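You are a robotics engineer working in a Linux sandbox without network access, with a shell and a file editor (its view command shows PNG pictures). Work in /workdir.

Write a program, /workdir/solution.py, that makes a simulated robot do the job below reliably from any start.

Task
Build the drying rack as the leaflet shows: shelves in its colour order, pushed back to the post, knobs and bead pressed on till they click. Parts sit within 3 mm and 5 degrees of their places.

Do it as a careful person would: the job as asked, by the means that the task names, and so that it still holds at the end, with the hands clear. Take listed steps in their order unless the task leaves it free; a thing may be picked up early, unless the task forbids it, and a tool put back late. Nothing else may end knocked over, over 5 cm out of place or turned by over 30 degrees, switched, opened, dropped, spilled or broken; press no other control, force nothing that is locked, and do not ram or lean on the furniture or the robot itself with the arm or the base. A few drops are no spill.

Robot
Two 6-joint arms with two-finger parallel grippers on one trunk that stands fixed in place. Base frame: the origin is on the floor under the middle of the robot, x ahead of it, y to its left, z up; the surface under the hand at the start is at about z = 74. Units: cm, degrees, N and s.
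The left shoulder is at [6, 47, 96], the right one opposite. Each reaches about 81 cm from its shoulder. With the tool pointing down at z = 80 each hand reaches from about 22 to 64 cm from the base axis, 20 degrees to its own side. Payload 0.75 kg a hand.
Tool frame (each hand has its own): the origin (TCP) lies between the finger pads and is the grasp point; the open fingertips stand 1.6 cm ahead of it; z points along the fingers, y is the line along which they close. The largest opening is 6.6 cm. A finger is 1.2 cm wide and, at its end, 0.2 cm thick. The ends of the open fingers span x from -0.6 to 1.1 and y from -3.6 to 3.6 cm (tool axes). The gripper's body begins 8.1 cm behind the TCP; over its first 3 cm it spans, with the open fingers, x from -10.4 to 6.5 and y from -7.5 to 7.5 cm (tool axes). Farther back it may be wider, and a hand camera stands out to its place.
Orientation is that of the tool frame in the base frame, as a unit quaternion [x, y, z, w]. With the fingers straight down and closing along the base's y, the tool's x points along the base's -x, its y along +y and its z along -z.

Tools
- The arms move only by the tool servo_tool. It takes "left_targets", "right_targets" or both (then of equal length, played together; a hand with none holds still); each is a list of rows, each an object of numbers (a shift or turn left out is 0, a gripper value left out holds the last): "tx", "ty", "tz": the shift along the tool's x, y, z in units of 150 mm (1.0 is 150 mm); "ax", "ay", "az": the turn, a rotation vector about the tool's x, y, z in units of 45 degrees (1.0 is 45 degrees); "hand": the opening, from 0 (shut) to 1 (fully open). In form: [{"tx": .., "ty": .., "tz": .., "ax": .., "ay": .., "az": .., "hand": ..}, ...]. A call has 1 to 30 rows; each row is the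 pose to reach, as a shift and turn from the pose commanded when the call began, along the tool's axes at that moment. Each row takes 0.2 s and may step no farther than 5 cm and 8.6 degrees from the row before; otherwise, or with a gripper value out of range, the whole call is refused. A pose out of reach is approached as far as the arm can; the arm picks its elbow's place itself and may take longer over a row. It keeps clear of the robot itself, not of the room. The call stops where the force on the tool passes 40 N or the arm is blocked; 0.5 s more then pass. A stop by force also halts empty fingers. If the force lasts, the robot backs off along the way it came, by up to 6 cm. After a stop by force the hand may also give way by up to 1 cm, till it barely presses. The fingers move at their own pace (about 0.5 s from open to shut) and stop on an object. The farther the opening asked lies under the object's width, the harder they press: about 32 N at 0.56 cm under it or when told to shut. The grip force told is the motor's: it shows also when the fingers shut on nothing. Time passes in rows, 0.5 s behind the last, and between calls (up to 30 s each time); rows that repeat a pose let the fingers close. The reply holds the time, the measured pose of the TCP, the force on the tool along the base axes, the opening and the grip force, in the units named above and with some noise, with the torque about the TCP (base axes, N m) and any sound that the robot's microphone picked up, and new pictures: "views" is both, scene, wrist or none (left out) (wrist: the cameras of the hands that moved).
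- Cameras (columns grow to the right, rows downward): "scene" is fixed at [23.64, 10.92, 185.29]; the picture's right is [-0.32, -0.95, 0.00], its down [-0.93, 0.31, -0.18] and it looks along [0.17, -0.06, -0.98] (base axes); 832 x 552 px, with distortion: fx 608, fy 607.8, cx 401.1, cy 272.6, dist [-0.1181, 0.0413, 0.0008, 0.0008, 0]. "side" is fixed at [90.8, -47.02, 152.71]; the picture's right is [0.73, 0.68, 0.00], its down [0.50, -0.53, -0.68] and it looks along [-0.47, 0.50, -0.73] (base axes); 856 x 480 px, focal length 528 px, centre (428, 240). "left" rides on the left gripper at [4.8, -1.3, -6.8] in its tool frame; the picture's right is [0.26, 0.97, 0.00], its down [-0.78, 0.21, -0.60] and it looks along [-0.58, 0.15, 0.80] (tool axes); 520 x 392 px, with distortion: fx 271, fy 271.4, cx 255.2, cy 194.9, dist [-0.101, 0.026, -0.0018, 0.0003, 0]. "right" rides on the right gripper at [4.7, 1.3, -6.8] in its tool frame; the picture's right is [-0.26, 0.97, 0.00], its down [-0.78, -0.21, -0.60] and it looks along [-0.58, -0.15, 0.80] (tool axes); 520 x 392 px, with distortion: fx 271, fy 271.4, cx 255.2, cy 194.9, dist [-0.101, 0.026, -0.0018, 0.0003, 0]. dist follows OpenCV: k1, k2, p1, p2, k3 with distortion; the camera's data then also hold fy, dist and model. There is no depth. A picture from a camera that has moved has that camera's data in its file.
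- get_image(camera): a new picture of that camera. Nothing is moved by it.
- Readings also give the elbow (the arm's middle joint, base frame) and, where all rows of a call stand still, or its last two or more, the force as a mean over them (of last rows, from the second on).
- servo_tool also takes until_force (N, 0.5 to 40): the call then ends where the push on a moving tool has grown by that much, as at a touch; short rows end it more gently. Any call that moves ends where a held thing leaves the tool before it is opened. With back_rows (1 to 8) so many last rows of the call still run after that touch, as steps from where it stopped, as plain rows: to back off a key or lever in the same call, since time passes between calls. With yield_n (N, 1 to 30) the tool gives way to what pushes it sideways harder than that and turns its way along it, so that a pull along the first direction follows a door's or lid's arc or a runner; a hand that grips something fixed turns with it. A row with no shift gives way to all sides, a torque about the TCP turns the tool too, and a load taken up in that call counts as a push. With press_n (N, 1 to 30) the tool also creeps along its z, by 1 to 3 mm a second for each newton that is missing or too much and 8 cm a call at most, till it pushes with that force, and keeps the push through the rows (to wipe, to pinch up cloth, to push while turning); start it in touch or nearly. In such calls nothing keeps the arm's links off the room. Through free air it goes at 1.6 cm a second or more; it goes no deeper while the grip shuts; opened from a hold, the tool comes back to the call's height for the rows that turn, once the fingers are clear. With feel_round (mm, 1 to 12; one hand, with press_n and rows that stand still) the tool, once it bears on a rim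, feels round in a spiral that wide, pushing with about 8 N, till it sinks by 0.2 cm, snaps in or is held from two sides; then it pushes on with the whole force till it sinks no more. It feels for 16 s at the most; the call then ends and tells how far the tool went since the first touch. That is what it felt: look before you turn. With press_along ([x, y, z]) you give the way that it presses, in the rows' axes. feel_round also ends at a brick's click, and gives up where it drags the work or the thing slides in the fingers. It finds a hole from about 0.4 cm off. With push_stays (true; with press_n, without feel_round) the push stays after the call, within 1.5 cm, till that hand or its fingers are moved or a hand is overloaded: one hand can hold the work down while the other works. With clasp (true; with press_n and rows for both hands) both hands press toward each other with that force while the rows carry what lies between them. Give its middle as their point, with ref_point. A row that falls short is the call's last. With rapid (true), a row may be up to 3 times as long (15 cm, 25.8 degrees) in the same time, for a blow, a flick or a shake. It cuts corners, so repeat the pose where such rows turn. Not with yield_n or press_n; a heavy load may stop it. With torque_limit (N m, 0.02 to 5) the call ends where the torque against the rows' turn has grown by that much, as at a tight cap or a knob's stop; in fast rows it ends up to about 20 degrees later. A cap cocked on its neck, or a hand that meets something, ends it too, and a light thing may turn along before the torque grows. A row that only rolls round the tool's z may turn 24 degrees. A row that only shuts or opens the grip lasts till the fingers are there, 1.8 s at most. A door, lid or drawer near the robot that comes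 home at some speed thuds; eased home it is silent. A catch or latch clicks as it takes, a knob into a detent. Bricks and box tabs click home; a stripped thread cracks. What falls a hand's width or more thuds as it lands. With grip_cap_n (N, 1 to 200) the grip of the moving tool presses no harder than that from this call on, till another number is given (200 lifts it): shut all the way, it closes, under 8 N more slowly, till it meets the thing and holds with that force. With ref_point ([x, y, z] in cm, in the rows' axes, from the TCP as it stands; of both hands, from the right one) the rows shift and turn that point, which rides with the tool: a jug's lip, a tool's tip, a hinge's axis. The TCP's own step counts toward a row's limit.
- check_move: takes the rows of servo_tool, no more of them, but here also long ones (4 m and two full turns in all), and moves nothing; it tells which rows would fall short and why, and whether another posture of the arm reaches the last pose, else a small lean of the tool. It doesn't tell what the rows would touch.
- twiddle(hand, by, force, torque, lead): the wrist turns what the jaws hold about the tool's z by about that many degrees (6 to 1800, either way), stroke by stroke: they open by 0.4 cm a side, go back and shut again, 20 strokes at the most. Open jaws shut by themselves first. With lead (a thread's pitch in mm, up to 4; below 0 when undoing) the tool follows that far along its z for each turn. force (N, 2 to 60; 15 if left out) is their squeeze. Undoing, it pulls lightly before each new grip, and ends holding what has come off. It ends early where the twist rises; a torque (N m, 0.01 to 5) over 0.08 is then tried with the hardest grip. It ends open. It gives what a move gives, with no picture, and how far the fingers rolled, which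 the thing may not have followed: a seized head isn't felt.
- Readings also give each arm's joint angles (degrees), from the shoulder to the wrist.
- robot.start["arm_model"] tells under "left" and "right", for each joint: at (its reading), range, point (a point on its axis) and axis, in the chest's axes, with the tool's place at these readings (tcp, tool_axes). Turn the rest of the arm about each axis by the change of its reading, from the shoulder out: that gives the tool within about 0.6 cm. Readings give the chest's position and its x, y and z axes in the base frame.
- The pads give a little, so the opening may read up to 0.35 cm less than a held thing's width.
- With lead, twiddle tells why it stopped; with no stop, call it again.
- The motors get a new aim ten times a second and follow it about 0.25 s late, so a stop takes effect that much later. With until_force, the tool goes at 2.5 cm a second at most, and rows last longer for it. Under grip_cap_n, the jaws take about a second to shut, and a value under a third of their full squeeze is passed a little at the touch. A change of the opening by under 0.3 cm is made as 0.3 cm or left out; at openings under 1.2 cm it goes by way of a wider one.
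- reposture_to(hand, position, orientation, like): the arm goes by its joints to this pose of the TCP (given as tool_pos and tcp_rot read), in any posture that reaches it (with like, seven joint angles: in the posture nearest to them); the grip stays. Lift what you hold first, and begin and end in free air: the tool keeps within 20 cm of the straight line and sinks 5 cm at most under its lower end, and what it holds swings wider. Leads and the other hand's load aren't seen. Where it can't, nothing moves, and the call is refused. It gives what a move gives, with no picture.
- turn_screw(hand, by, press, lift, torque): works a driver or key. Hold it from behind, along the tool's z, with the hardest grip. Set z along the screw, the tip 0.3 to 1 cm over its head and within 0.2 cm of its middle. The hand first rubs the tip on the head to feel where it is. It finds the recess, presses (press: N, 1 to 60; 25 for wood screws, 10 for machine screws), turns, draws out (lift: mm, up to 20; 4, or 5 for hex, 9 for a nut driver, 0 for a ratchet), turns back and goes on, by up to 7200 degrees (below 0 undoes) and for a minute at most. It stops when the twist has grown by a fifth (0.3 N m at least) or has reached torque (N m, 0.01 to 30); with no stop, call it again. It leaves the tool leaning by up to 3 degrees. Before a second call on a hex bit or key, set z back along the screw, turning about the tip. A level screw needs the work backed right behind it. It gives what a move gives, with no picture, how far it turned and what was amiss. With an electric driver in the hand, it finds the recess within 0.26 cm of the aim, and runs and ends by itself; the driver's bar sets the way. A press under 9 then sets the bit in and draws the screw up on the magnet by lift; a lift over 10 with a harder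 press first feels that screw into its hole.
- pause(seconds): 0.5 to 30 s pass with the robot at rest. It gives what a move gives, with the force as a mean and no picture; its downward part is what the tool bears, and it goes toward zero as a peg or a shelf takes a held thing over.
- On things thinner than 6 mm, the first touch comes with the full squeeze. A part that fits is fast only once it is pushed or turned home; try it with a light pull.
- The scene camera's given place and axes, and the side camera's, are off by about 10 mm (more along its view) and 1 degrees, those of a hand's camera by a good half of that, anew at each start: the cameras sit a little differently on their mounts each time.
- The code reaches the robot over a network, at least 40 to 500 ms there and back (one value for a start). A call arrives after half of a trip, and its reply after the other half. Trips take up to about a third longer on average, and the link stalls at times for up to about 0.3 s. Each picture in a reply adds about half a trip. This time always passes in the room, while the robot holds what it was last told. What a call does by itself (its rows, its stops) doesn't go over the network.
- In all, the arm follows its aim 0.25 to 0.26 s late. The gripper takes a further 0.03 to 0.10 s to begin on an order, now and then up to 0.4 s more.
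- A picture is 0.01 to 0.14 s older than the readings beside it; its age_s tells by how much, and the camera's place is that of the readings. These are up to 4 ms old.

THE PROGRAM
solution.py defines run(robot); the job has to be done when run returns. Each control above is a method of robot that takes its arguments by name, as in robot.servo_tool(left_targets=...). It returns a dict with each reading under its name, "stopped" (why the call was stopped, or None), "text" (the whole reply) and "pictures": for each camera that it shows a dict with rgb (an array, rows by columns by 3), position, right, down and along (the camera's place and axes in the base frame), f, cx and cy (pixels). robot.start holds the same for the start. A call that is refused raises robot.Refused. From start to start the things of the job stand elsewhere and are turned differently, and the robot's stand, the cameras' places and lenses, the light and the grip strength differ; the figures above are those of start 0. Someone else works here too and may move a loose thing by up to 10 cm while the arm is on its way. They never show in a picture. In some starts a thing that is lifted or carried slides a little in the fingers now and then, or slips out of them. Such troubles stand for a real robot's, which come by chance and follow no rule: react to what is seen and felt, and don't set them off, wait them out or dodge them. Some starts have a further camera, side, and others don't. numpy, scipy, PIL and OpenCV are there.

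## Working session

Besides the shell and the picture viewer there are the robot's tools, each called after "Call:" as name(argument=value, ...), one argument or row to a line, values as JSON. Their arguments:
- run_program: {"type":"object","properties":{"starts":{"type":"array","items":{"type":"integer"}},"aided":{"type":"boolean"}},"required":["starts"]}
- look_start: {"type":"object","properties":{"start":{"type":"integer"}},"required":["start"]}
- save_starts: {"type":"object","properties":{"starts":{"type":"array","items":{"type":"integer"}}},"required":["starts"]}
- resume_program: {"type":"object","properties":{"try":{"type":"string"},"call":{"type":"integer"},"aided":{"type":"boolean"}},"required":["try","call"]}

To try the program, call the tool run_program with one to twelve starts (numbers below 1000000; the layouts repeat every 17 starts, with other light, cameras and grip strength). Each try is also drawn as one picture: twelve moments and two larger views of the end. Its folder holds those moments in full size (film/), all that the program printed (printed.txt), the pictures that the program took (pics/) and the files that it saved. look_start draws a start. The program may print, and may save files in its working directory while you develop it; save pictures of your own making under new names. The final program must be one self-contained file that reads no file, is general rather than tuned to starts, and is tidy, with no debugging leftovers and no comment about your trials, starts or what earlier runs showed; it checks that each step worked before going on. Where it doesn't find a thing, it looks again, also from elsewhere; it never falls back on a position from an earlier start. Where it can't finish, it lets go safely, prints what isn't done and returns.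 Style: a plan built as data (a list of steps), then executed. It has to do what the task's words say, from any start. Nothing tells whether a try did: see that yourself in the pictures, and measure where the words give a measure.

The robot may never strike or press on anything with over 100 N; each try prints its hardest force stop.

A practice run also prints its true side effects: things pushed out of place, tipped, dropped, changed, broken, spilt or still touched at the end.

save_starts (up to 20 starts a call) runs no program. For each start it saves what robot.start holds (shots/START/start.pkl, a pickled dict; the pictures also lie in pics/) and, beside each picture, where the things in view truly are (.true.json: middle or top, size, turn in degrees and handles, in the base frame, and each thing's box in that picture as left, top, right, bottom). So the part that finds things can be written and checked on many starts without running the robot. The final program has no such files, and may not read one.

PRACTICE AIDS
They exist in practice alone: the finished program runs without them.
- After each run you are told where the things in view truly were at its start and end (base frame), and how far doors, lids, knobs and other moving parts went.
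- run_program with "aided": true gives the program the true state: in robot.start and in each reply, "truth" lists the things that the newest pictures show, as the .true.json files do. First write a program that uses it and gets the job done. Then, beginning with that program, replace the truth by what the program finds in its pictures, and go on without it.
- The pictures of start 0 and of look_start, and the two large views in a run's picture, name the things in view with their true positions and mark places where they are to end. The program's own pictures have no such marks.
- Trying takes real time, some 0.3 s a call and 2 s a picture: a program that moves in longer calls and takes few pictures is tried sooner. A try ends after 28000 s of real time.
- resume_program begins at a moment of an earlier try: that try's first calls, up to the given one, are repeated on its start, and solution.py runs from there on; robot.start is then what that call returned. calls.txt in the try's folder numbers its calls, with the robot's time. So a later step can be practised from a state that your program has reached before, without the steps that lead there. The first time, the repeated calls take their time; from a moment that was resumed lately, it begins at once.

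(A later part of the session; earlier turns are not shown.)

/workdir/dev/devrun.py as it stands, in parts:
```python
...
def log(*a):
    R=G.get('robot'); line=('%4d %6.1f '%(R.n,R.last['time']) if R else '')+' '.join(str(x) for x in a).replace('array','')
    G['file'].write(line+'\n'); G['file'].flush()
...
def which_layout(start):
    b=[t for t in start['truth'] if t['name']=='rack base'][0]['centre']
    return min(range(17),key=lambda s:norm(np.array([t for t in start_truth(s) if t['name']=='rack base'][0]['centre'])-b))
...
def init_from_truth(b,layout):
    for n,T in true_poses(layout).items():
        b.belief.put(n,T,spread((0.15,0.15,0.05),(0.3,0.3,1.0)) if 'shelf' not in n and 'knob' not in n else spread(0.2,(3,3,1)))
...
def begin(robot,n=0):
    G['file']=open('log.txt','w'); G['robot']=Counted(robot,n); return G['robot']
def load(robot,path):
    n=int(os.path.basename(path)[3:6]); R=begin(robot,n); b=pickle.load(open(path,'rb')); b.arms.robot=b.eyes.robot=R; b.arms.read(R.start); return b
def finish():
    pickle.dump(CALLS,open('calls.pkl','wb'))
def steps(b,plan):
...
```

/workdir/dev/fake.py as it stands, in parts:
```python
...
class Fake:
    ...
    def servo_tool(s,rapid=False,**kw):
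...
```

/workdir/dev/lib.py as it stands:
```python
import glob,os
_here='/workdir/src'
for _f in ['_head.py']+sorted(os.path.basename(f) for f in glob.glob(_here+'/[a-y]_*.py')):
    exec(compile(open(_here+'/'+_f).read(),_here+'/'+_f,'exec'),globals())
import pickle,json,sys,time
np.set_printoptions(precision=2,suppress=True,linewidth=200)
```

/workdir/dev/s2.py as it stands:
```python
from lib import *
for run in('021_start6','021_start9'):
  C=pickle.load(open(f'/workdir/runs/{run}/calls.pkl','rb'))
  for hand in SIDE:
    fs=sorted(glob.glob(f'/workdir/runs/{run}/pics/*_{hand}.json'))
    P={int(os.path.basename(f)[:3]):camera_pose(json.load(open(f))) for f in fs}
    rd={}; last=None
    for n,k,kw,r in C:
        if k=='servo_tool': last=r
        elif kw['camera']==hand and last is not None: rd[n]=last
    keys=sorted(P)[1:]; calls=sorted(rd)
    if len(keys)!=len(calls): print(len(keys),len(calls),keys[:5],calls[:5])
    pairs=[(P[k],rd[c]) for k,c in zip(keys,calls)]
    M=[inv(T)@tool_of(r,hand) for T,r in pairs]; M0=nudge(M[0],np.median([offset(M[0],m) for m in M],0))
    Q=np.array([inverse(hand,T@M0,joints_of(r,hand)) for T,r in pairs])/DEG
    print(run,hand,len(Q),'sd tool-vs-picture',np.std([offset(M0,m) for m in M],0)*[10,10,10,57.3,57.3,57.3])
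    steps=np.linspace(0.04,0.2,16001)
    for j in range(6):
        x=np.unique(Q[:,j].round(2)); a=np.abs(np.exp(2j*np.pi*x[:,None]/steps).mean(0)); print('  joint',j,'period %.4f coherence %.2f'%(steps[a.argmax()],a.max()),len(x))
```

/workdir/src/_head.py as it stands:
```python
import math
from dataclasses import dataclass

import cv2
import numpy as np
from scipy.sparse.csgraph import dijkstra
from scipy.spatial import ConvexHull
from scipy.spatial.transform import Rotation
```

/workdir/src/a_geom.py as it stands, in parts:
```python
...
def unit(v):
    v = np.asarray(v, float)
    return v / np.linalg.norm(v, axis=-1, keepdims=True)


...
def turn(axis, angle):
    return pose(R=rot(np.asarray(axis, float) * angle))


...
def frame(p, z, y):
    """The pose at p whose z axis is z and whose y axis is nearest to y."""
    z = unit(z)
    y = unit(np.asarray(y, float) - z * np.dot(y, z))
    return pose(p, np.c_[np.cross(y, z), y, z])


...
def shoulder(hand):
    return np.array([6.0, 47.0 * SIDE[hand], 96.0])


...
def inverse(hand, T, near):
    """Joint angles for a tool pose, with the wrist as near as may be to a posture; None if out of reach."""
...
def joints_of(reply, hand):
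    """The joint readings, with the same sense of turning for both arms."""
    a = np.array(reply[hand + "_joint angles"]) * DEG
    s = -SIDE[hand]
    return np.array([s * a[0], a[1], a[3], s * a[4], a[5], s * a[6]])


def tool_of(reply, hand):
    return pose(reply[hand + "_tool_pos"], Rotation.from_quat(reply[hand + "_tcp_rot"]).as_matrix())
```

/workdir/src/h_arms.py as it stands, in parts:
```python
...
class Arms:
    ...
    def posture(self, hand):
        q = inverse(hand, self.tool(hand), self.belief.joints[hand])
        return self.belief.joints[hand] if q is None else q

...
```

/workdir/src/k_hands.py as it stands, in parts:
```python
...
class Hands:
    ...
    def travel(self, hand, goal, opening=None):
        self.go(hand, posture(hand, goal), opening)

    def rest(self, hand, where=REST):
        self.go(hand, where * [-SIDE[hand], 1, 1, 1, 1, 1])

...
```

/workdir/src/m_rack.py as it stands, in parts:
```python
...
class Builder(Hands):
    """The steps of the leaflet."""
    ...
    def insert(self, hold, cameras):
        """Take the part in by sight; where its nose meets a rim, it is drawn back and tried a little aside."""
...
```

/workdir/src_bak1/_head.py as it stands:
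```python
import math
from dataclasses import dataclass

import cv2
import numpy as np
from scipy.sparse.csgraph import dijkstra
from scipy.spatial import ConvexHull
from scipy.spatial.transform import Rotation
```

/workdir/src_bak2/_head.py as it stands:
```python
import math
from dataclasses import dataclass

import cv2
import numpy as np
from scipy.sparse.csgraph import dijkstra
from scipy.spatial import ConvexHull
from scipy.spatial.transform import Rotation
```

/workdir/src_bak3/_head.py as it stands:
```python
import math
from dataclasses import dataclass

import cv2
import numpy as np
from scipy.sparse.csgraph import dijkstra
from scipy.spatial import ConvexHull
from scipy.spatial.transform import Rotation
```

```bash
cd /workdir; cat >> dev/s2.py <<'E'
    D=np.diff(Q,axis=0); D=D[np.abs(D).max(1)<3]
    for j in range(6):
        x=np.abs(D[:,j]); x=x[x>0.03]; a=np.cos(2*np.pi*x[:,None]/steps).mean(0); print('  diff',j,'period %.4f coherence %.2f'%(steps[a.argmax()],a.max()),len(x),np.sort(x)[:14])
E
python dev/s2.py | grep -v joint | head -14
```

```text
021_start6 left 151 sd tool-vs-picture [0.15 0.15 0.18 0.07 0.05 0.05]
  diff 0 period 0.0427 coherence 0.23 63 [0.04 0.04 0.04 0.05 0.06 0.06 0.06 0.07 0.08 0.08 0.1  0.1  0.13 0.13]
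  diff 1 period 0.0407 coherence 0.26 47 [0.03 0.03 0.03 0.03 0.04 0.05 0.05 0.05 0.05 0.05 0.05 0.06 0.06 0.07]
  diff 2 period 0.0405 coherence 0.19 66 [0.05 0.05 0.05 0.05 0.07 0.07 0.07 0.08 0.08 0.09 0.1  0.1  0.1  0.11]
  diff 3 period 0.1665 coherence 0.19 66 [0.04 0.06 0.07 0.09 0.09 0.1  0.12 0.13 0.14 0.15 0.16 0.17 0.19 0.2 ]
  diff 4 period 0.0430 coherence 0.25 67 [0.04 0.08 0.11 0.13 0.17 0.17 0.19 0.22 0.27 0.3  0.3  0.34 0.35 0.36]
  diff 5 period 0.0400 coherence 0.23 65 [0.07 0.11 0.17 0.18 0.19 0.21 0.22 0.23 0.25 0.28 0.29 0.32 0.36 0.39]
021_start6 right 130 sd tool-vs-picture [0.14 0.16 0.13 0.07 0.05 0.05]
  diff 0 period 0.0542 coherence 0.22 24 [0.03 0.03 0.06 0.08 0.09 0.12 0.15 0.18 0.21 0.24 0.26 0.26 0.28 0.28]
  diff 1 period 0.0881 coherence 0.37 24 [0.08 0.08 0.09 0.1  0.13 0.17 0.18 0.18 0.22 0.32 0.34 0.44 0.45 0.45]
  diff 2 period 0.0442 coherence 0.35 26 [0.05 0.13 0.18 0.3  0.33 0.4  0.54 0.57 0.75 0.75 0.82 0.89 0.91 1.  ]
  diff 3 period 0.0466 coherence 0.37 25 [0.08 0.09 0.11 0.18 0.19 0.22 0.23 0.26 0.37 0.39 0.43 0.5  0.65 0.71]
  diff 4 period 0.0437 coherence 0.44 26 [0.03 0.04 0.16 0.17 0.22 0.22 0.26 0.26 0.39 0.43 0.44 0.47 0.53 0.75]
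  diff 5 period 0.0924 coherence 0.33 27 [0.06 0.07 0.1  0.11 0.14 0.16 0.16 0.24 0.25 0.35 0.35 0.38 0.48 0.64]
```

```bash
cd /workdir/dev; cat > x11.py <<'E'
from devrun import *
def run(robot):
    R=begin(robot); b=Builder(R); lay=which_layout(robot.start); init_from_truth(b,lay); A=b.arms
    hand='right'; b.rest('left')
    xy=np.array([45,-8,93.]) if lay==9 else np.array([49,-3,92.])
    out=unit((xy-shoulder(hand))*[1,1,0]); tang=np.cross(EZ,out)
    goal=frame(xy,-EZ*math.cos(.35)+out*math.sin(.35),tang)@turn(EZ,0.3)
    b.travel(hand,goal); log('q',A.posture(hand)/DEG)
    def q(): return inverse(hand,tool_of(R.last,hand),joints_of(R.last,hand))
    def send(vs,rolls):
        a=tool_of(R.last,hand); qa=q(); Rm=a[:3,:3]
        rows=[dict(zip(("tx","ty","tz","az"),map(float,np.r_[Rm.T@v/15,w/45]))) for v,w in zip(vs,rolls)]
        r=R.servo_tool(**{hand+'_targets':rows}); d=tool_of(r,hand)[:3,3]-a[:3,3]
        return np.array([d@out,d[2]]),(q()-qa)/DEG
    Z=np.zeros(3); way=-1
    for amp in(0.2,0.2,0.35,0.35,0.7,0.7,1.4,1.4):
        log('move',*send([out*way*2.5*k for k in(.25,.5,.7,.85,.95,1,1,1)],[0]*8))
        log('   wait',*send([Z]*3,[0]*3))
        for k in range(3): log('   dither',amp,*send([Z]*3,[amp,-amp,0]))
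        log('   long',amp,*send([Z]*11,[amp,-amp]*5+[0]))
        way=-way
    finish()
E
```

```text
(no output)
```

Call:
run_program(
  starts=[9,15],
  aided=true,
)

```text
start 9: the program ran to its end; ended at 84 s after 50 calls; force stops 0; side effects: none; picture: runs/024_start9/film.png
truly, at the start (base frame, cm): rack base middle [41.2, -5.2, 75.0], turned 16.0 degrees; side panel middle [49.0, 38.1, 85.4], turned -90.0 degrees; side panel middle [49.0, -44.1, 85.4], turned 90.0 degrees; stop post middle [45.5, 14.5, 82.1], turned -90.0 degrees; yoke middle [51.8, -30.0, 76.0], turned -90.0 degrees; handle rod middle [52.1, 22.9, 76.1], turned 0.0 degrees; slatted shelf middle [32.2, 18.7, 75.5], turned -90.0 degrees; slatted shelf middle [31.5, -40.8, 75.5], turned -166.0 degrees; slatted shelf middle [31.5, 39.2, 75.5], turned -159.0 degrees; slatted shelf middle [32.2, -24.7, 75.5], turned -90.0 degrees; end bead middle [45.2, -20.5, 75.7], turned -180.0 degrees; shelf knob middle [48.1, 29.5, 75.5], turned 117.0 degrees; shelf knob middle [43.1, -27.6, 75.5], turned -152.0 degrees; shelf knob middle [56.3, 12.9, 75.2], turned -53.0 degrees; shelf knob middle [43.1, -48.7, 74.9], turned -56.0 degrees; rack board middle [39.0, -32.0, 75.1], turned -90.0 degrees
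truly, at the end (base frame, cm): rack base middle [41.2, -5.2, 75.0], turned 16.0 degrees; side panel middle [49.0, 38.1, 85.4], turned -90.0 degrees; side panel middle [49.0, -44.1, 85.4], turned 90.0 degrees; stop post middle [45.5, 14.5, 82.1], turned -90.0 degrees; yoke middle [51.8, -30.0, 76.0], turned -90.0 degrees; handle rod middle [52.1, 22.9, 76.1], turned 0.0 degrees; slatted shelf middle [32.2, 18.7, 75.5], turned -90.0 degrees; slatted shelf middle [31.5, -40.8, 75.5], turned -166.0 degrees; slatted shelf middle [31.5, 39.2, 75.5], turned -159.0 degrees; slatted shelf middle [32.2, -24.7, 75.5], turned -90.0 degrees; end bead middle [45.2, -20.5, 75.7], turned -180.0 degrees; shelf knob middle [48.1, 29.5, 75.5], turned 117.0 degrees; shelf knob middle [43.1, -27.6, 75.5], turned -152.0 degrees; shelf knob middle [56.3, 12.9, 75.2], turned -53.0 degrees; shelf knob middle [43.1, -48.7, 74.9], turned -56.0 degrees; leaflet middle [74.5, -3.6, 87.3], turned -88.0 degrees

start 15: the program ran to its end; ended at 85 s after 50 calls; force stops 0; side effects: none; picture: runs/024_start15/film.png
truly, at the start (base frame, cm): rack base middle [49.6, -3.4, 75.0], turned -90.0 degrees; side panel middle [49.0, 38.1, 85.4], turned -90.0 degrees; side panel middle [49.0, -44.1, 85.4], turned 90.0 degrees; stop post middle [45.5, 14.5, 82.1], turned -90.0 degrees; yoke middle [51.8, -30.0, 76.0], turned -90.0 degrees; handle rod middle [52.1, 22.9, 76.1], turned 0.0 degrees; slatted shelf middle [32.2, 18.7, 75.5], turned -90.0 degrees; slatted shelf middle [32.2, -39.3, 75.5], turned -90.0 degrees; slatted shelf middle [31.0, 40.8, 75.5], turned 169.0 degrees; slatted shelf middle [32.2, -24.7, 75.5], turned -90.0 degrees; end bead middle [45.1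, -20.5, 75.7], turned -180.0 degrees; shelf knob middle [46.1, 18.3, 75.5], turned 0.0 degrees; shelf knob middle [34.8, -13.0, 74.9], turned -35.0 degrees; shelf knob middle [58.1, 26.2, 74.9], turned 79.0 degrees; shelf knob middle [45.0, -36.0, 75.5], turned 90.0 degrees; rack board middle [39.0, 26.0, 75.1], turned -90.0 degrees
truly, at the end (base frame, cm): rack base middle [49.6, -3.4, 75.0], turned -90.0 degrees; side panel middle [49.0, 38.1, 85.4], turned -90.0 degrees; side panel middle [49.0, -44.1, 85.4], turned 90.0 degrees; stop post middle [45.5, 14.5, 82.1], turned -90.0 degrees; yoke middle [51.8, -30.0, 76.0], turned -90.0 degrees; handle rod middle [52.1, 22.9, 76.1], turned 0.0 degrees; slatted shelf middle [32.2, 18.7, 75.5], turned -90.0 degrees; slatted shelf middle [32.2, -39.3, 75.5], turned -90.0 degrees; slatted shelf middle [31.0, 40.8, 75.5], turned 169.0 degrees; slatted shelf middle [32.2, -24.7, 75.5], turned -90.0 degrees; end bead middle [45.1, -20.5, 75.7], turned -180.0 degrees; shelf knob middle [46.1, 18.3, 75.5], turned 0.0 degrees; shelf knob middle [34.8, -13.0, 74.9], turned -35.0 degrees; shelf knob middle [58.1, 26.2, 74.9], turned 79.0 degrees; shelf knob middle [45.0, -36.0, 75.5], turned 90.0 degrees; leaflet middle [77.3, -7.4, 87.3], turned -95.0 degrees
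```

```bash
cd /workdir; cat runs/024*/log.txt | cut -c12-190
```

```text
 q [45.68 43.68 52.86  0.26 64.43 17.08]
 move [-2.3  -1.92] [ 0.1  -3.81 10.37 -0.2  -5.08 -0.02]
    wait [0. 0.] [0. 0. 0. 0. 0. 0.]
    dither 0.2 [-0.03 -0.03] [-0.06 -0.03  0.12  0.21 -0.06 -0.17]
    dither 0.2 [0. 0.] [0. 0. 0. 0. 0. 0.]
    dither 0.2 [0. 0.] [0. 0. 0. 0. 0. 0.]
    long 0.2 [0. 0.] [0. 0. 0. 0. 0. 0.]
 move [2.48 2.08] [ -0.01   3.99 -10.95   0.01   5.2   -0.04]
    wait [0. 0.] [0. 0. 0. 0. 0. 0.]
    dither 0.2 [0. 0.] [0. 0. 0. 0. 0. 0.]
    dither 0.2 [0. 0.] [0. 0. 0. 0. 0. 0.]
    dither 0.2 [0. 0.] [0. 0. 0. 0. 0. 0.]
    long 0.2 [0. 0.] [0. 0. 0. 0. 0. 0.]
 move [-2.45 -1.97] [ 0.09 -4.02 10.79 -0.22 -5.03  0.23]
    wait [0. 0.] [0. 0. 0. 0. 0. 0.]
    dither 0.35 [-0.03 -0.02] [ 0.   -0.05  0.14 -0.   -0.08  0.  ]
    dither 0.35 [0. 0.] [0. 0. 0. 0. 0. 0.]
    dither 0.35 [0. 0.] [0. 0. 0. 0. 0. 0.]
    long 0.35 [0. 0.] [0. 0. 0. 0. 0. 0.]
 move [2.48 1.99] [ -0.06   3.99 -10.75   0.15   4.92  -0.18]
    wait [0. 0.] [0. 0. 0. 0. 0. 0.]
    dither 0.35 [0.03 0.09] [-0.    0.05 -0.27 -0.    0.22  0.  ]
    dither 0.35 [ 0.   -0.01] [ 0.    0.    0.01  0.   -0.02 -0.  ]
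    dither 0.35 [0. 0.] [0. 0. 0. 0. 0. 0.]
    long 0.35 [0. 0.] [0. 0. 0. 0. 0. 0.]
 move [-2.5  -1.96] [-0.   -4.05 10.8   0.06 -4.89  0.01]
    wait [0. 0.] [0. 0. 0. 0. 0. 0.]
    dither 0.7 [-0.02 -0.02] [ 0.01 -0.17  0.39 -0.1  -0.4  -0.18]
    dither 0.7 [ 0.02 -0.02] [ 0.03 -0.02  0.09 -0.12 -0.18  0.3 ]
    dither 0.7 [-0.12 -0.02] [ 0.01 -0.08  0.14  0.04  0.2  -0.12]
    long 0.7 [-0.03 -0.01] [-0.01  0.07 -0.14  0.16  0.27 -0.18]
 move [2.64 2.08] [ -0.02   4.3  -11.48   0.06   5.24  -0.09]
    wait [0. 0.] [-0.04 -0.05  0.11  0.12 -0.12 -0.07]
    dither 0.7 [-0.02 -0.01] [ 0.07 -0.03  0.07 -0.35 -0.01  0.42]
    dither 0.7 [0.04 0.03] [-0.04  0.05 -0.14  0.17  0.02 -0.34]
    dither 0.7 [0. 0.] [ 0.01  0.01 -0.03 -0.03  0.03  0.16]
    long 0.7 [ 0.06 -0.16] [ 0.01  0.23 -0.12 -0.   -0.11  0.01]
 move [-2.55 -1.77] [ 0.01 -4.44 11.19 -0.08 -5.08  0.08]
    wait [0. 0.] [0. 0. 0. 0. 0. 0.]
    dither 1.4 [-0.05 -0.06] [ 0.05 -0.07  0.23 -0.29 -0.14  0.05]
    dither 1.4 [-0.04 -0.01] [-0.06 -0.03  0.06  0.4   0.05 -0.33]
    dither 1.4 [0.01 0.02] [ 0.03 -0.01 -0.01 -0.23 -0.03  0.34]
    long 1.4 [-0.03 -0.01] [ 0.   -0.   -0.    0.11  0.11 -0.26]
 move [2.55 2.11] [  0.01   3.97 -10.88  -0.02   4.88   0.05]
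    wait [0.01 0.  ] [-0.01  0.02 -0.04  0.    0.02 -0.01]
    dither 1.4 [-0.01 -0.04] [ 0.04  0.22 -0.4  -0.32  0.45  0.38]
    dither 1.4 [0.04 0.  ] [-0.04  0.13 -0.24  0.23  0.14 -0.35]
    dither 1.4 [ 0.01 -0.04] [-0.02 -0.01  0.1   0.09 -0.14  0.1 ]
    long 1.4 [0.08 0.03] [ 0.01  0.11 -0.23 -0.06  0.01 -0.  ]
 q [45.07 29.07 77.04  0.04 54.88 17.49]
 move [-2.35 -1.31] [-0.03 -2.94  7.28  0.01 -3.09 -0.35]
    wait [0. 0.] [0. 0. 0. 0. 0. 0.]
    dither 0.2 [-0.01 -0.04] [ 0.    0.    0.08  0.   -0.08 -0.  ]
    dither 0.2 [0. 0.] [0. 0. 0. 0. 0. 0.]
    dither 0.2 [0. 0.] [0. 0. 0. 0. 0. 0.]
    long 0.2 [0. 0.] [0. 0. 0. 0. 0. 0.]
 move [2.27 1.63] [ 0.04  2.39 -6.91 -0.06  2.91  0.12]
    wait [0. 0.] [0. 0. 0. 0. 0. 0.]
    dither 0.2 [ 0.11 -0.05] [ 0.01  0.19 -0.19 -0.05 -0.11 -0.11]
    dither 0.2 [-0.01  0.  ] [-0.03  0.04 -0.09  0.08  0.15 -0.07]
    dither 0.2 [0. 0.] [0. 0. 0. 0. 0. 0.]
    long 0.2 [-0.01  0.01] [ 0.01 -0.02  0.01 -0.    0.01  0.01]
 move [-2.38 -1.59] [ 0.   -2.62  7.22  0.04 -2.97 -0.05]
    wait [0. 0.] [0. 0. 0. 0. 0. 0.]
    dither 0.35 [0. 0.] [0. 0. 0. 0. 0. 0.]
    dither 0.35 [0.01 0.08] [-0.06 -0.04 -0.09  0.02  0.14 -0.07]
    dither 0.35 [0. 0.] [0. 0. 0. 0. 0. 0.]
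    long 0.35 [0.   0.03] [ 0.   -0.02 -0.03 -0.    0.05  0.  ]
 move [2.31 1.62] [ 0.09  2.48 -7.03 -0.07  2.92  0.15]
    wait [0. 0.] [0. 0. 0. 0. 0. 0.]
    dither 0.35 [0. 0.] [0. 0. 0. 0. 0. 0.]
    dither 0.35 [ 0.   -0.03] [ 0.    0.02  0.03  0.   -0.05 -0.  ]
    dither 0.35 [0. 0.] [0. 0. 0. 0. 0. 0.]
    long 0.35 [0.16 0.02] [-0.03  0.3  -0.54  0.01  0.24 -0.04]
 move [-2.37 -1.65] [-0.03 -2.58  7.27  0.05 -3.06 -0.09]
    wait [0. 0.] [0. 0. 0. 0. 0. 0.]
    dither 0.7 [-0.13  0.1 ] [ 0.03 -0.33  0.35 -0.14 -0.06 -0.27]
    dither 0.7 [-0.06 -0.04] [ 0.   -0.03  0.11  0.02  0.03  0.24]
    dither 0.7 [0.04 0.01] [-0.    0.02 -0.03  0.13 -0.06 -0.09]
    long 0.7 [0.   0.03] [ 0.01 -0.04  0.01 -0.18 -0.01 -0.02]
 move [2.45 1.61] [ 0.01  2.82 -7.61  0.01  3.29  0.2 ]
    wait [0. 0.] [0. 0. 0. 0. 0. 0.]
    dither 0.7 [0.11 0.02] [ 0.06  0.11 -0.19  0.05 -0.09 -0.11]
    dither 0.7 [0.03 0.05] [-0.08 -0.07  0.06  0.11 -0.16 -0.26]
    dither 0.7 [0.01 0.  ] [ 0.05 -0.07  0.14 -0.28 -0.21  0.17]
    long 0.7 [-0.  0.] [ 0.03  0.03 -0.07 -0.15  0.09  0.21]
 move [-2.55 -1.6 ] [-0.03 -2.91  7.67  0.12 -3.03 -0.21]
    wait [0. 0.] [0. 0. 0. 0. 0. 0.]
    dither 1.4 [-0.01  0.06] [-0.02 -0.07 -0.   -0.04  0.07  0.22]
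    dither 1.4 [0. 0.] [-0.03  0.07 -0.15  0.26  0.21 -0.05]
    dither 1.4 [-0.  0.] [-0.01 -0.05  0.09 -0.   -0.13 -0.35]
    long 1.4 [-0.01 -0.02] [ 0.03  0.09 -0.15  0.11  0.25  0.08]
 move [2.4  1.55] [ 0.04  2.71 -7.28 -0.03  2.96  0.01]
    wait [0. 0.] [0. 0. 0. 0. 0. 0.]
    dither 1.4 [-0.01  0.  ] [ 0.03  0.04 -0.09 -0.25  0.17  0.14]
    dither 1.4 [0.06 0.01] [-0.04  0.01  0.01  0.09 -0.18 -0.22]
    dither 1.4 [-0.02 -0.01] [-0.01  0.09 -0.17  0.12  0.29  0.08]
    long 1.4 [0.08 0.01] [-0.01  0.01  0.01 -0.02 -0.28 -0.  ]
```

```bash
cd /workdir; python - <<'E'
import sys; sys.path.insert(0,'dev')
from lib import *
C=pickle.load(open('runs/024_start15/calls.pkl','rb'))
for n,k,kw,r in C[25:50]:
    q=inverse('right',tool_of(r,'right'),joints_of(r,'right'))
    print(n,len(kw['right_targets']),r['right_joint angles'],q/DEG,r['right_tool_pos'],r['right_tcp_rot'],r['right_elbow'],r['right_contact_force'],r['time'])
E
```

```text
26 11 [45.7, 43.9, 0.0, 52.1, 0.2, 64.7, 16.8] [45.74 43.8  52.32  0.2  64.5  16.91] [48.91, -2.87, 91.47] [-0.245, 0.955, 0.089, 0.143] [23.51, -29.01, 113.49] [-9.6, -11.2, -1.6] 45.0
27 8 [45.7, 39.8, 0.0, 63.0, 0.2, 59.7, 16.9] [45.74 39.74 63.12  0.26 59.61 16.92] [47.16, -4.65, 89.51] [-0.245, 0.957, 0.081, 0.129] [22.58, -30.02, 115.21] [9.9, 10.8, -0.2] 47.2
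28 3 [45.7, 39.8, 0.0, 63.0, 0.2, 59.7, 16.9] [45.74 39.74 63.12  0.26 59.61 16.92] [47.16, -4.65, 89.51] [-0.245, 0.957, 0.081, 0.129] [22.58, -30.02, 115.21] [10.2, 10.3, -1.0] 48.4
29 3 [45.7, 39.7, 0.0, 63.4, 0.2, 59.3, 16.7] [45.75 39.57 63.51  0.16 59.21 16.74] [47.16, -4.68, 89.49] [-0.247, 0.957, 0.081, 0.131] [22.6, -30.0, 115.29] [8.3, 9.5, -0.8] 49.6
30 3 [45.8, 39.6, 0.0, 63.5, 0.0, 59.1, 17.0] [45.78 39.56 63.59  0.04 59.03 17.04] [47.18, -4.67, 89.47] [-0.245, 0.957, 0.081, 0.132] [22.5, -30.0, 115.31] [5.7, 5.2, -2.0] 50.8
31 3 [45.8, 39.6, 0.0, 63.5, 0.1, 59.4, 16.9] [45.79 39.47 63.73  0.08 59.23 16.92] [47.08, -4.74, 89.45] [-0.246, 0.957, 0.08, 0.13] [22.5, -30.0, 115.31] [6.3, 6.5, -1.4] 52.1
32 11 [45.8, 39.6, 0.0, 63.5, 0.2, 59.5, 16.7] [45.77 39.54 63.59  0.24 59.5  16.74] [47.03, -4.74, 89.44] [-0.247, 0.957, 0.08, 0.128] [22.5, -30.0, 115.31] [6.3, 6.8, -0.2] 54.9
33 8 [45.8, 43.9, 0.0, 52.1, 0.3, 64.7, 16.7] [45.76 43.84 52.12  0.3  64.74 16.65] [48.87, -2.84, 91.52] [-0.247, 0.954, 0.089, 0.142] [23.5, -29.01, 113.48] [-11.6, -9.7, -2.8] 57.1
34 3 [45.8, 43.9, 0.0, 52.1, 0.3, 64.7, 16.7] [45.72 43.79 52.23  0.42 64.63 16.58] [48.87, -2.84, 91.52] [-0.247, 0.954, 0.09, 0.142] [23.5, -29.01, 113.48] [-10.6, -10.4, -2.1] 58.3
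35 3 [45.8, 43.9, 0.0, 52.1, 0.2, 64.8, 16.9] [45.79 43.76 52.3   0.07 64.62 17.  ] [48.88, -2.88, 91.51] [-0.245, 0.955, 0.088, 0.143] [23.5, -29.01, 113.48] [-8.3, -10.1, -0.5] 59.5
36 3 [45.8, 44.0, 0.0, 51.8, 0.2, 64.9, 16.7] [45.76 43.81 52.16  0.24 64.63 16.66] [48.9, -2.84, 91.54] [-0.247, 0.954, 0.089, 0.143] [23.5, -28.99, 113.41] [-2.2, -0.4, 1.5] 60.7
37 3 [45.8, 44.0, 0.0, 51.8, 0.2, 64.9, 16.8] [45.77 43.82 52.14  0.21 64.66 16.82] [48.9, -2.84, 91.54] [-0.246, 0.955, 0.089, 0.143] [23.5, -28.99, 113.41] [-9.8, -9.1, -1.8] 61.9
38 11 [45.8, 44.2, 0.0, 51.8, 0.2, 64.8, 16.8] [45.77 44.05 52.02  0.21 64.55 16.83] [48.94, -2.79, 91.38] [-0.246, 0.955, 0.089, 0.143] [23.6, -29.0, 113.4] [2.6, 2.3, 1.9] 64.7
39 8 [45.8, 39.7, 0.0, 63.1, 0.1, 59.5, 16.9] [45.79 39.61 63.21  0.13 59.46 16.91] [47.17, -4.63, 89.61] [-0.246, 0.957, 0.081, 0.131] [22.59, -29.99, 115.3] [7.4, 7.2, -2.3] 66.9
40 3 [45.8, 39.7, 0.0, 63.1, 0.1, 59.5, 16.9] [45.79 39.61 63.21  0.13 59.46 16.91] [47.17, -4.63, 89.61] [-0.246, 0.957, 0.081, 0.131] [22.59, -29.99, 115.3] [7.3, 6.4, -2.1] 68.2
41 3 [45.8, 39.6, 0.0, 63.3, 0.0, 59.4, 16.8] [45.84 39.54 63.44 -0.16 59.32 16.95] [47.16, -4.69, 89.55] [-0.247, 0.957, 0.079, 0.132] [22.49, -30.01, 115.29] [9.8, 9.4, -0.6] 69.4
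42 3 [45.8, 39.6, 0.0, 63.4, 0.2, 59.4, 16.6] [45.78 39.51 63.51  0.24 59.37 16.63] [47.09, -4.68, 89.54] [-0.248, 0.957, 0.081, 0.13] [22.49, -30.01, 115.29] [4.3, 4.6, -2.3] 70.6
43 3 [45.8, 39.6, 0.0, 63.4, 0.0, 59.4, 16.8] [45.8  39.49 63.5   0.01 59.34 16.97] [47.13, -4.7, 89.56] [-0.246, 0.957, 0.08, 0.131] [22.49, -30.01, 115.29] [9.6, 9.9, -1.4] 71.8
44 11 [45.8, 39.6, 0.0, 63.4, 0.1, 59.5, 16.6] [45.8  39.49 63.5   0.12 59.45 16.7 ] [47.08, -4.7, 89.55] [-0.248, 0.957, 0.08, 0.13] [22.49, -30.01, 115.29] [8.6, 8.7, -0.8] 74.6
45 8 [45.8, 43.6, 0.0, 52.4, 0.2, 64.4, 16.7] [45.81 43.46 52.62  0.09 64.33 16.75] [48.86, -2.87, 91.66] [-0.247, 0.954, 0.089, 0.145] [23.4, -29.11, 113.61] [-9.8, -9.8, -1.9] 76.8
46 3 [45.8, 43.6, 0.0, 52.4, 0.2, 64.4, 16.7] [45.8  43.48 52.58  0.09 64.35 16.74] [48.87, -2.87, 91.66] [-0.247, 0.954, 0.089, 0.145] [23.4, -29.11, 113.61] [-10.6, -10.5, -1.5] 78.0
47 3 [45.8, 43.8, 0.0, 52.1, -0.1, 64.9, 16.9] [45.84 43.7  52.18 -0.22 64.81 17.13] [48.9, -2.92, 91.62] [-0.245, 0.955, 0.086, 0.144] [23.5, -28.99, 113.5] [-10.3, -10.8, -1.9] 79.3
48 3 [45.8, 43.8, 0.0, 52.0, 0.0, 64.8, 16.7] [45.81 43.83 51.94  0.01 64.95 16.77] [48.9, -2.87, 91.62] [-0.247, 0.954, 0.087, 0.143] [23.5, -28.99, 113.5] [-4.2, -5.2, 1.2] 80.5
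49 3 [45.8, 44.0, 0.0, 51.9, 0.1, 64.9, 16.8] [45.79 43.82 52.04  0.1  64.81 16.87] [48.9, -2.86, 91.58] [-0.246, 0.955, 0.088, 0.143] [23.5, -28.99, 113.5] [-10.6, -10.6, -2.4] 81.7
50 11 [45.8, 44.0, 0.0, 51.7, 0.1, 64.9, 16.7] [45.8  43.93 51.81  0.03 64.82 16.87] [48.96, -2.81, 91.61] [-0.246, 0.954, 0.088, 0.144] [23.5, -29.01, 113.41] [-3.5, -3.5, 0.7] 84.5
```

```bash
cd /workdir; wc -l src/*.py dev/*.py | tail -50; cat src/_head.py src/a_geom.py src/c_hand.py
```

```text
   336 dev/e.py
     8 dev/ed.py
    37 dev/fake.py
    71 dev/fing.py
    16 dev/leads.py
     6 dev/lib.py
    14 dev/mont.py
    15 dev/s1.py
    22 dev/s2.py
    16 dev/t1.py
    29 dev/t10.py
    20 dev/t11.py
    13 dev/t12.py
    17 dev/t13.py
     8 dev/t13b.py
    20 dev/t14.py
    19 dev/t15.py
    19 dev/t16.py
    17 dev/t17.py
     9 dev/t18.py
    16 dev/t19.py
    12 dev/t2.py
     9 dev/t20.py
    13 dev/t21.py
     6 dev/t22.py
    16 dev/t23.py
    25 dev/t24.py
    18 dev/t25.py
    20 dev/t26.py
    16 dev/t27.py
    13 dev/t28.py
    14 dev/t3.py
    18 dev/t4.py
    20 dev/t5.py
    10 dev/t6.py
    26 dev/t7.py
    11 dev/t8.py
    37 dev/t9.py
    31 dev/x10.py
    22 dev/x11.py
    58 dev/x2.py
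    11 dev/x3.py
    32 dev/x4.py
    16 dev/x5.py
    34 dev/x6.py
     7 dev/x7.py
    13 dev/x8.py
    16 dev/x9.py
    39 dev/xbot.py
  3758 total
import math
from dataclasses import dataclass

import cv2
import numpy as np
from scipy.sparse.csgraph import dijkstra
from scipy.spatial import ConvexHull
from scipy.spatial.transform import Rotation
# ---------------------------------------------------------------- geometry
# Lengths are in cm, angles in radians; a pose is a 4 x 4 matrix.

EX, EY, EZ = np.eye(3)
DEG = np.pi / 180


def unit(v):
    v = np.asarray(v, float)
    return v / np.linalg.norm(v, axis=-1, keepdims=True)


def norm(v):
    return float(np.linalg.norm(v))


def wrap(a):
    return (a + np.pi) % (2 * np.pi) - np.pi


def skew(v):
    return np.array([[0, -v[2], v[1]], [v[2], 0, -v[0]], [-v[1], v[0], 0.0]])


def rot(w):
    """Rotation matrix of a rotation vector."""
    return cv2.Rodrigues(np.asarray(w, float))[0]


def rotvec(R):
    return Rotation.from_matrix(R).as_rotvec()


def about(axis, angle):
    """Rotation matrices about the x (0), y (1) or z (2) axis."""
    R, i, j = np.zeros(np.shape(angle) + (3, 3)), (axis + 1) % 3, (axis + 2) % 3
    R[..., axis, axis], R[..., j, i], R[..., i, j] = 1, np.sin(angle), -np.sin(angle)
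    R[..., i, i] = R[..., j, j] = np.cos(angle)
    return R


def pose(p=(0, 0, 0), R=np.eye(3)):
    T = np.zeros(np.shape(p)[:-1] + (4, 4))
    T[..., :3, :3], T[..., :3, 3], T[..., 3, 3] = R, p, 1
    return T


def shift(x=0.0, y=0.0, z=0.0):
    return pose((x, y, z))


def turn(axis, angle):
    return pose(R=rot(np.asarray(axis, float) * angle))


def inv(T):
    return pose(-T[:3, :3].T @ T[:3, 3], T[:3, :3].T)


def apply(T, points):
    return np.asarray(points, float) @ T[:3, :3].T + T[:3, 3]


def moved(T, d):
    """The pose shifted along the axes of the frame that it is given in."""
    return pose(T[..., :3, 3] + np.asarray(d, float), T[..., :3, :3])


def frame(p, z, y):
    """The pose at p whose z axis is z and whose y axis is nearest to y."""
    z = unit(z)
    y = unit(np.asarray(y, float) - z * np.dot(y, z))
    return pose(p, np.c_[np.cross(y, z), y, z])


def flat(x, y, z, yaw):
    return pose((x, y, z), rot(EZ * yaw))


def yaw_of(T):
    return float(np.arctan2(T[1, 0], T[0, 0]))


def heading(angle):
    return np.array([np.cos(angle), np.sin(angle), 0.0])


def gap(A, B):
    """Distance and angle between two poses."""
    return norm(A[:3, 3] - B[:3, 3]), norm(rotvec(A[:3, :3].T @ B[:3, :3]))


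def blend(A, B, t):
    """The pose a share t of the way from A to B."""
    R = A[:3, :3] @ rot(rotvec(A[:3, :3].T @ B[:3, :3]) * t)
    return pose(A[:3, 3] + (B[:3, 3] - A[:3, 3]) * t, R)


def nudge(T, d):
    """The pose shifted by d[:3] and turned about its own origin by d[3:]."""
    return pose(T[:3, 3] + d[:3], rot(d[3:]) @ T[:3, :3])


def offset(A, B):
    """The six numbers that nudge A to B."""
    return np.r_[B[:3, 3] - A[:3, 3], rotvec(B[:3, :3] @ A[:3, :3].T)]


# -------------------------------------------------------------- kinematics

SIDE = {"left": 1, "right": -1}
OTHER = {"left": "right", "right": "left"}
UPPER_ARM = np.array([6.0, 0.0, 30.0])
FOREARM = 30.0
HAND_LENGTH = 19.97
JOINT_LOW = np.array([-175, -104, 2, -175, -105, -175]) * DEG
JOINT_HIGH = np.array([175, 70, 178, 175, 126, 175]) * DEG


def shoulder(hand):
    return np.array([6.0, 47.0 * SIDE[hand], 96.0])


def chain(hand, q):
    """For postures: the tool's pose, and a point on and the direction of each joint's axis."""
    q = np.moveaxis(q, -1, 0)
    R0 = about(2, q[0])
    R1 = R0 @ about(1, q[1])
    elbow = shoulder(hand) + R1 @ UPPER_ARM
    R2 = R1 @ about(1, q[2])
    wrist = elbow + R2[..., 2] * FOREARM
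    R3 = R2 @ about(2, q[3])
    R5 = R3 @ about(1, q[4]) @ about(2, q[5])
    points = np.stack([shoulder(hand) + 0 * elbow] * 2 + [elbow] + [wrist] * 3, -2)
    axes = np.stack([R0[..., 2], R0[..., 1], R0[..., 1], R2[..., 2], R3[..., 1], R5[..., 2]], -2)
    return pose(wrist + R5[..., 2] * HAND_LENGTH, R5), points, axes


def forward(hand, q):
    return chain(hand, q)[0]


def jacobian(hand, q):
    """Shift and turn of the tool for each joint's turn."""
    T, points, axes = chain(hand, q)
    return np.r_[np.cross(axes, T[:3, 3] - points).T, axes.T]


def solve(hand, T):
    """Joint angles with the elbow up for tool poses, and whether each is within reach."""
    x, y, z = np.moveaxis(T[..., :3, 3] - T[..., :3, 2] * HAND_LENGTH - shoulder(hand), -1, 0)
    upper, bend = norm(UPPER_ARM), math.atan2(UPPER_ARM[0], UPPER_ARM[2])
    c = (x * x + y * y + z * z - upper * upper - FOREARM ** 2) / (2 * upper * FOREARM)
    knee = np.arccos(np.clip(c, -1, 1))
    waist = np.arctan2(y, x)
    lift = np.arctan2(np.hypot(x, y), z) - np.arctan2(FOREARM * np.sin(knee), upper + FOREARM * c)
    W = about(1, -lift - knee) @ about(2, -waist) @ T[..., :3, :3]
    q = [waist, lift - bend, knee + bend, np.arctan2(W[..., 1, 2], W[..., 0, 2]),
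         np.arccos(np.clip(W[..., 2, 2], -1, 1)), np.arctan2(W[..., 2, 1], -W[..., 2, 0])]
    return np.stack(q, -1), np.abs(c) <= 1


def inverse(hand, T, near):
    """Joint angles for a tool pose, with the wrist as near as may be to a posture; None if out of reach."""
    q, reached = solve(hand, T)
    if abs(wrap(q[3] - near[3])) > np.pi / 2 and near[4] < 0.5:
        q[3:] = q[3] + np.pi, -q[4], q[5] + np.pi
    q[[3, 5]] = near[[3, 5]] + wrap(q[[3, 5]] - near[[3, 5]])
    return q if reached else None


def joints_of(reply, hand):
    """The joint readings, with the same sense of turning for both arms."""
    a = np.array(reply[hand + "_joint angles"]) * DEG
    s = -SIDE[hand]
    return np.array([s * a[0], a[1], a[3], s * a[4], a[5], s * a[6]])


def tool_of(reply, hand):
    return pose(reply[hand + "_tool_pos"], Rotation.from_quat(reply[hand + "_tcp_rot"]).as_matrix())
# ---------------------------------------------------------------- the hand

OPEN = 6.6
TIP = 1.6
CAMERA_MOUNT = {
    "left": pose([4.77, -1.27, -6.85], rot(np.array([-31.0, -23.97, 72.43]) * DEG)),
    "right": pose([4.79, 1.18, -6.88], rot(np.array([-25.55, -33.43, 100.75]) * DEG)),
}


def finger_point(way, back, edge, outer=0):
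    """A point of a shut finger, so far back from its tip, on its -x (0) or +x (1) edge."""
    x = (-0.11 - 0.365 * back, 0.87 + 0.198 * back)[edge]
    return x, way * (0.102 * back + outer * (0.2 + 0.336 * back)), TIP - back


def finger_shape(way):
    wedge = Solid([finger_point(way, b, e, o) for b in (0, 8) for e in (0, 1) for o in (0, 1)], True)
    knuckle = Solid([(x, way * y, z) for x, z in ((1.6, -2.7), (2.3, -3.3), (2.65, -4.2), (2.65, -7), (0, -7))
                     for y in (0.6, 3.0)], True)
    shape = Shape([], lines=[(finger_point(way, 0.15, 0), finger_point(way, 5, 0)),
                             (finger_point(way, 0.15, 1, 1), finger_point(way, 3, 1, 1))]
                  + [(finger_point(way, 0, 0), finger_point(way, 0, 1))] * 2, blank=[wedge, knuckle])
    return shape


FINGERS = {way: finger_shape(way) for way in (-1, 1)}


def finger_screens(mount, opening):
    """The fingers as they stand before a hand's camera."""
    return [(FINGERS[way], inv(mount) @ shift(y=way * opening / 2), 0.12) for way in (-1, 1)]


def finger_boxes(opening):
    spans = []
    for near, far in ((0, 0.4), (0.4, 0.9), (0.9, 1.6), (1.6, 2.6), (2.6, 3.8), (3.8, 5.0), (5.0, 7.0), (7.0, 8.8)):
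        low, high = {7.0: (-2.8, 2.8), 8.8: (-2.2, 2.0)}.get(far, [finger_point(1, far, edge)[0] for edge in (0, 1)])
        inner, outer = finger_point(1, near, 0)[1], min(finger_point(1, far, 0, 1)[1], 2.9)
        spans += [(low, high, way * (opening / 2 + inner), way * (opening / 2 + outer), TIP - far, TIP - near)
                  for way in (-1, 1)]
    return Boxes.of(*spans)


HAND_BODY = Boxes.join([
    Boxes.of((-2.1, 1.6, -7.6, 7.6, -9.7, -7.0), (1.6, 6.5, -2.4, 2.4, -9.0, -6.6), (-4.2, 1.6, -2.6, 2.6, -13.3, -8.0),
             (-7.5, -4.0, -2.2, 2.2, -13.3, -11.2), (-3.8, 3.8, -3.8, 3.8, -22.5, -13.0), margin=0.4),
    Boxes.of((-2.2, 2.2, -2.2, 2.2, -1.2, 1.2), margin=0.4).at(shift(-8.8, 0, -11.2) @ turn(EY, 25 * DEG))])


def link_boxes(hand, postures):
    """The upper arm and the forearm in each of the postures."""
    _, points, directions = chain(hand, np.array(postures))
    along, across = unit(points[:, 2:4] - points[:, 1:3]), directions[:, 1:3]
    axes = np.stack([np.cross(across, along), across, along], -1).reshape(-1, 3, 3)
    halves = np.tile([[4.5, 4.5, 18.5], [3.2, 3.5, 17.5]], (len(postures), 1))
    return Boxes((points[:, 2:4] + points[:, 1:3]).reshape(-1, 3) / 2, axes, halves, np.ones(len(axes)))
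```

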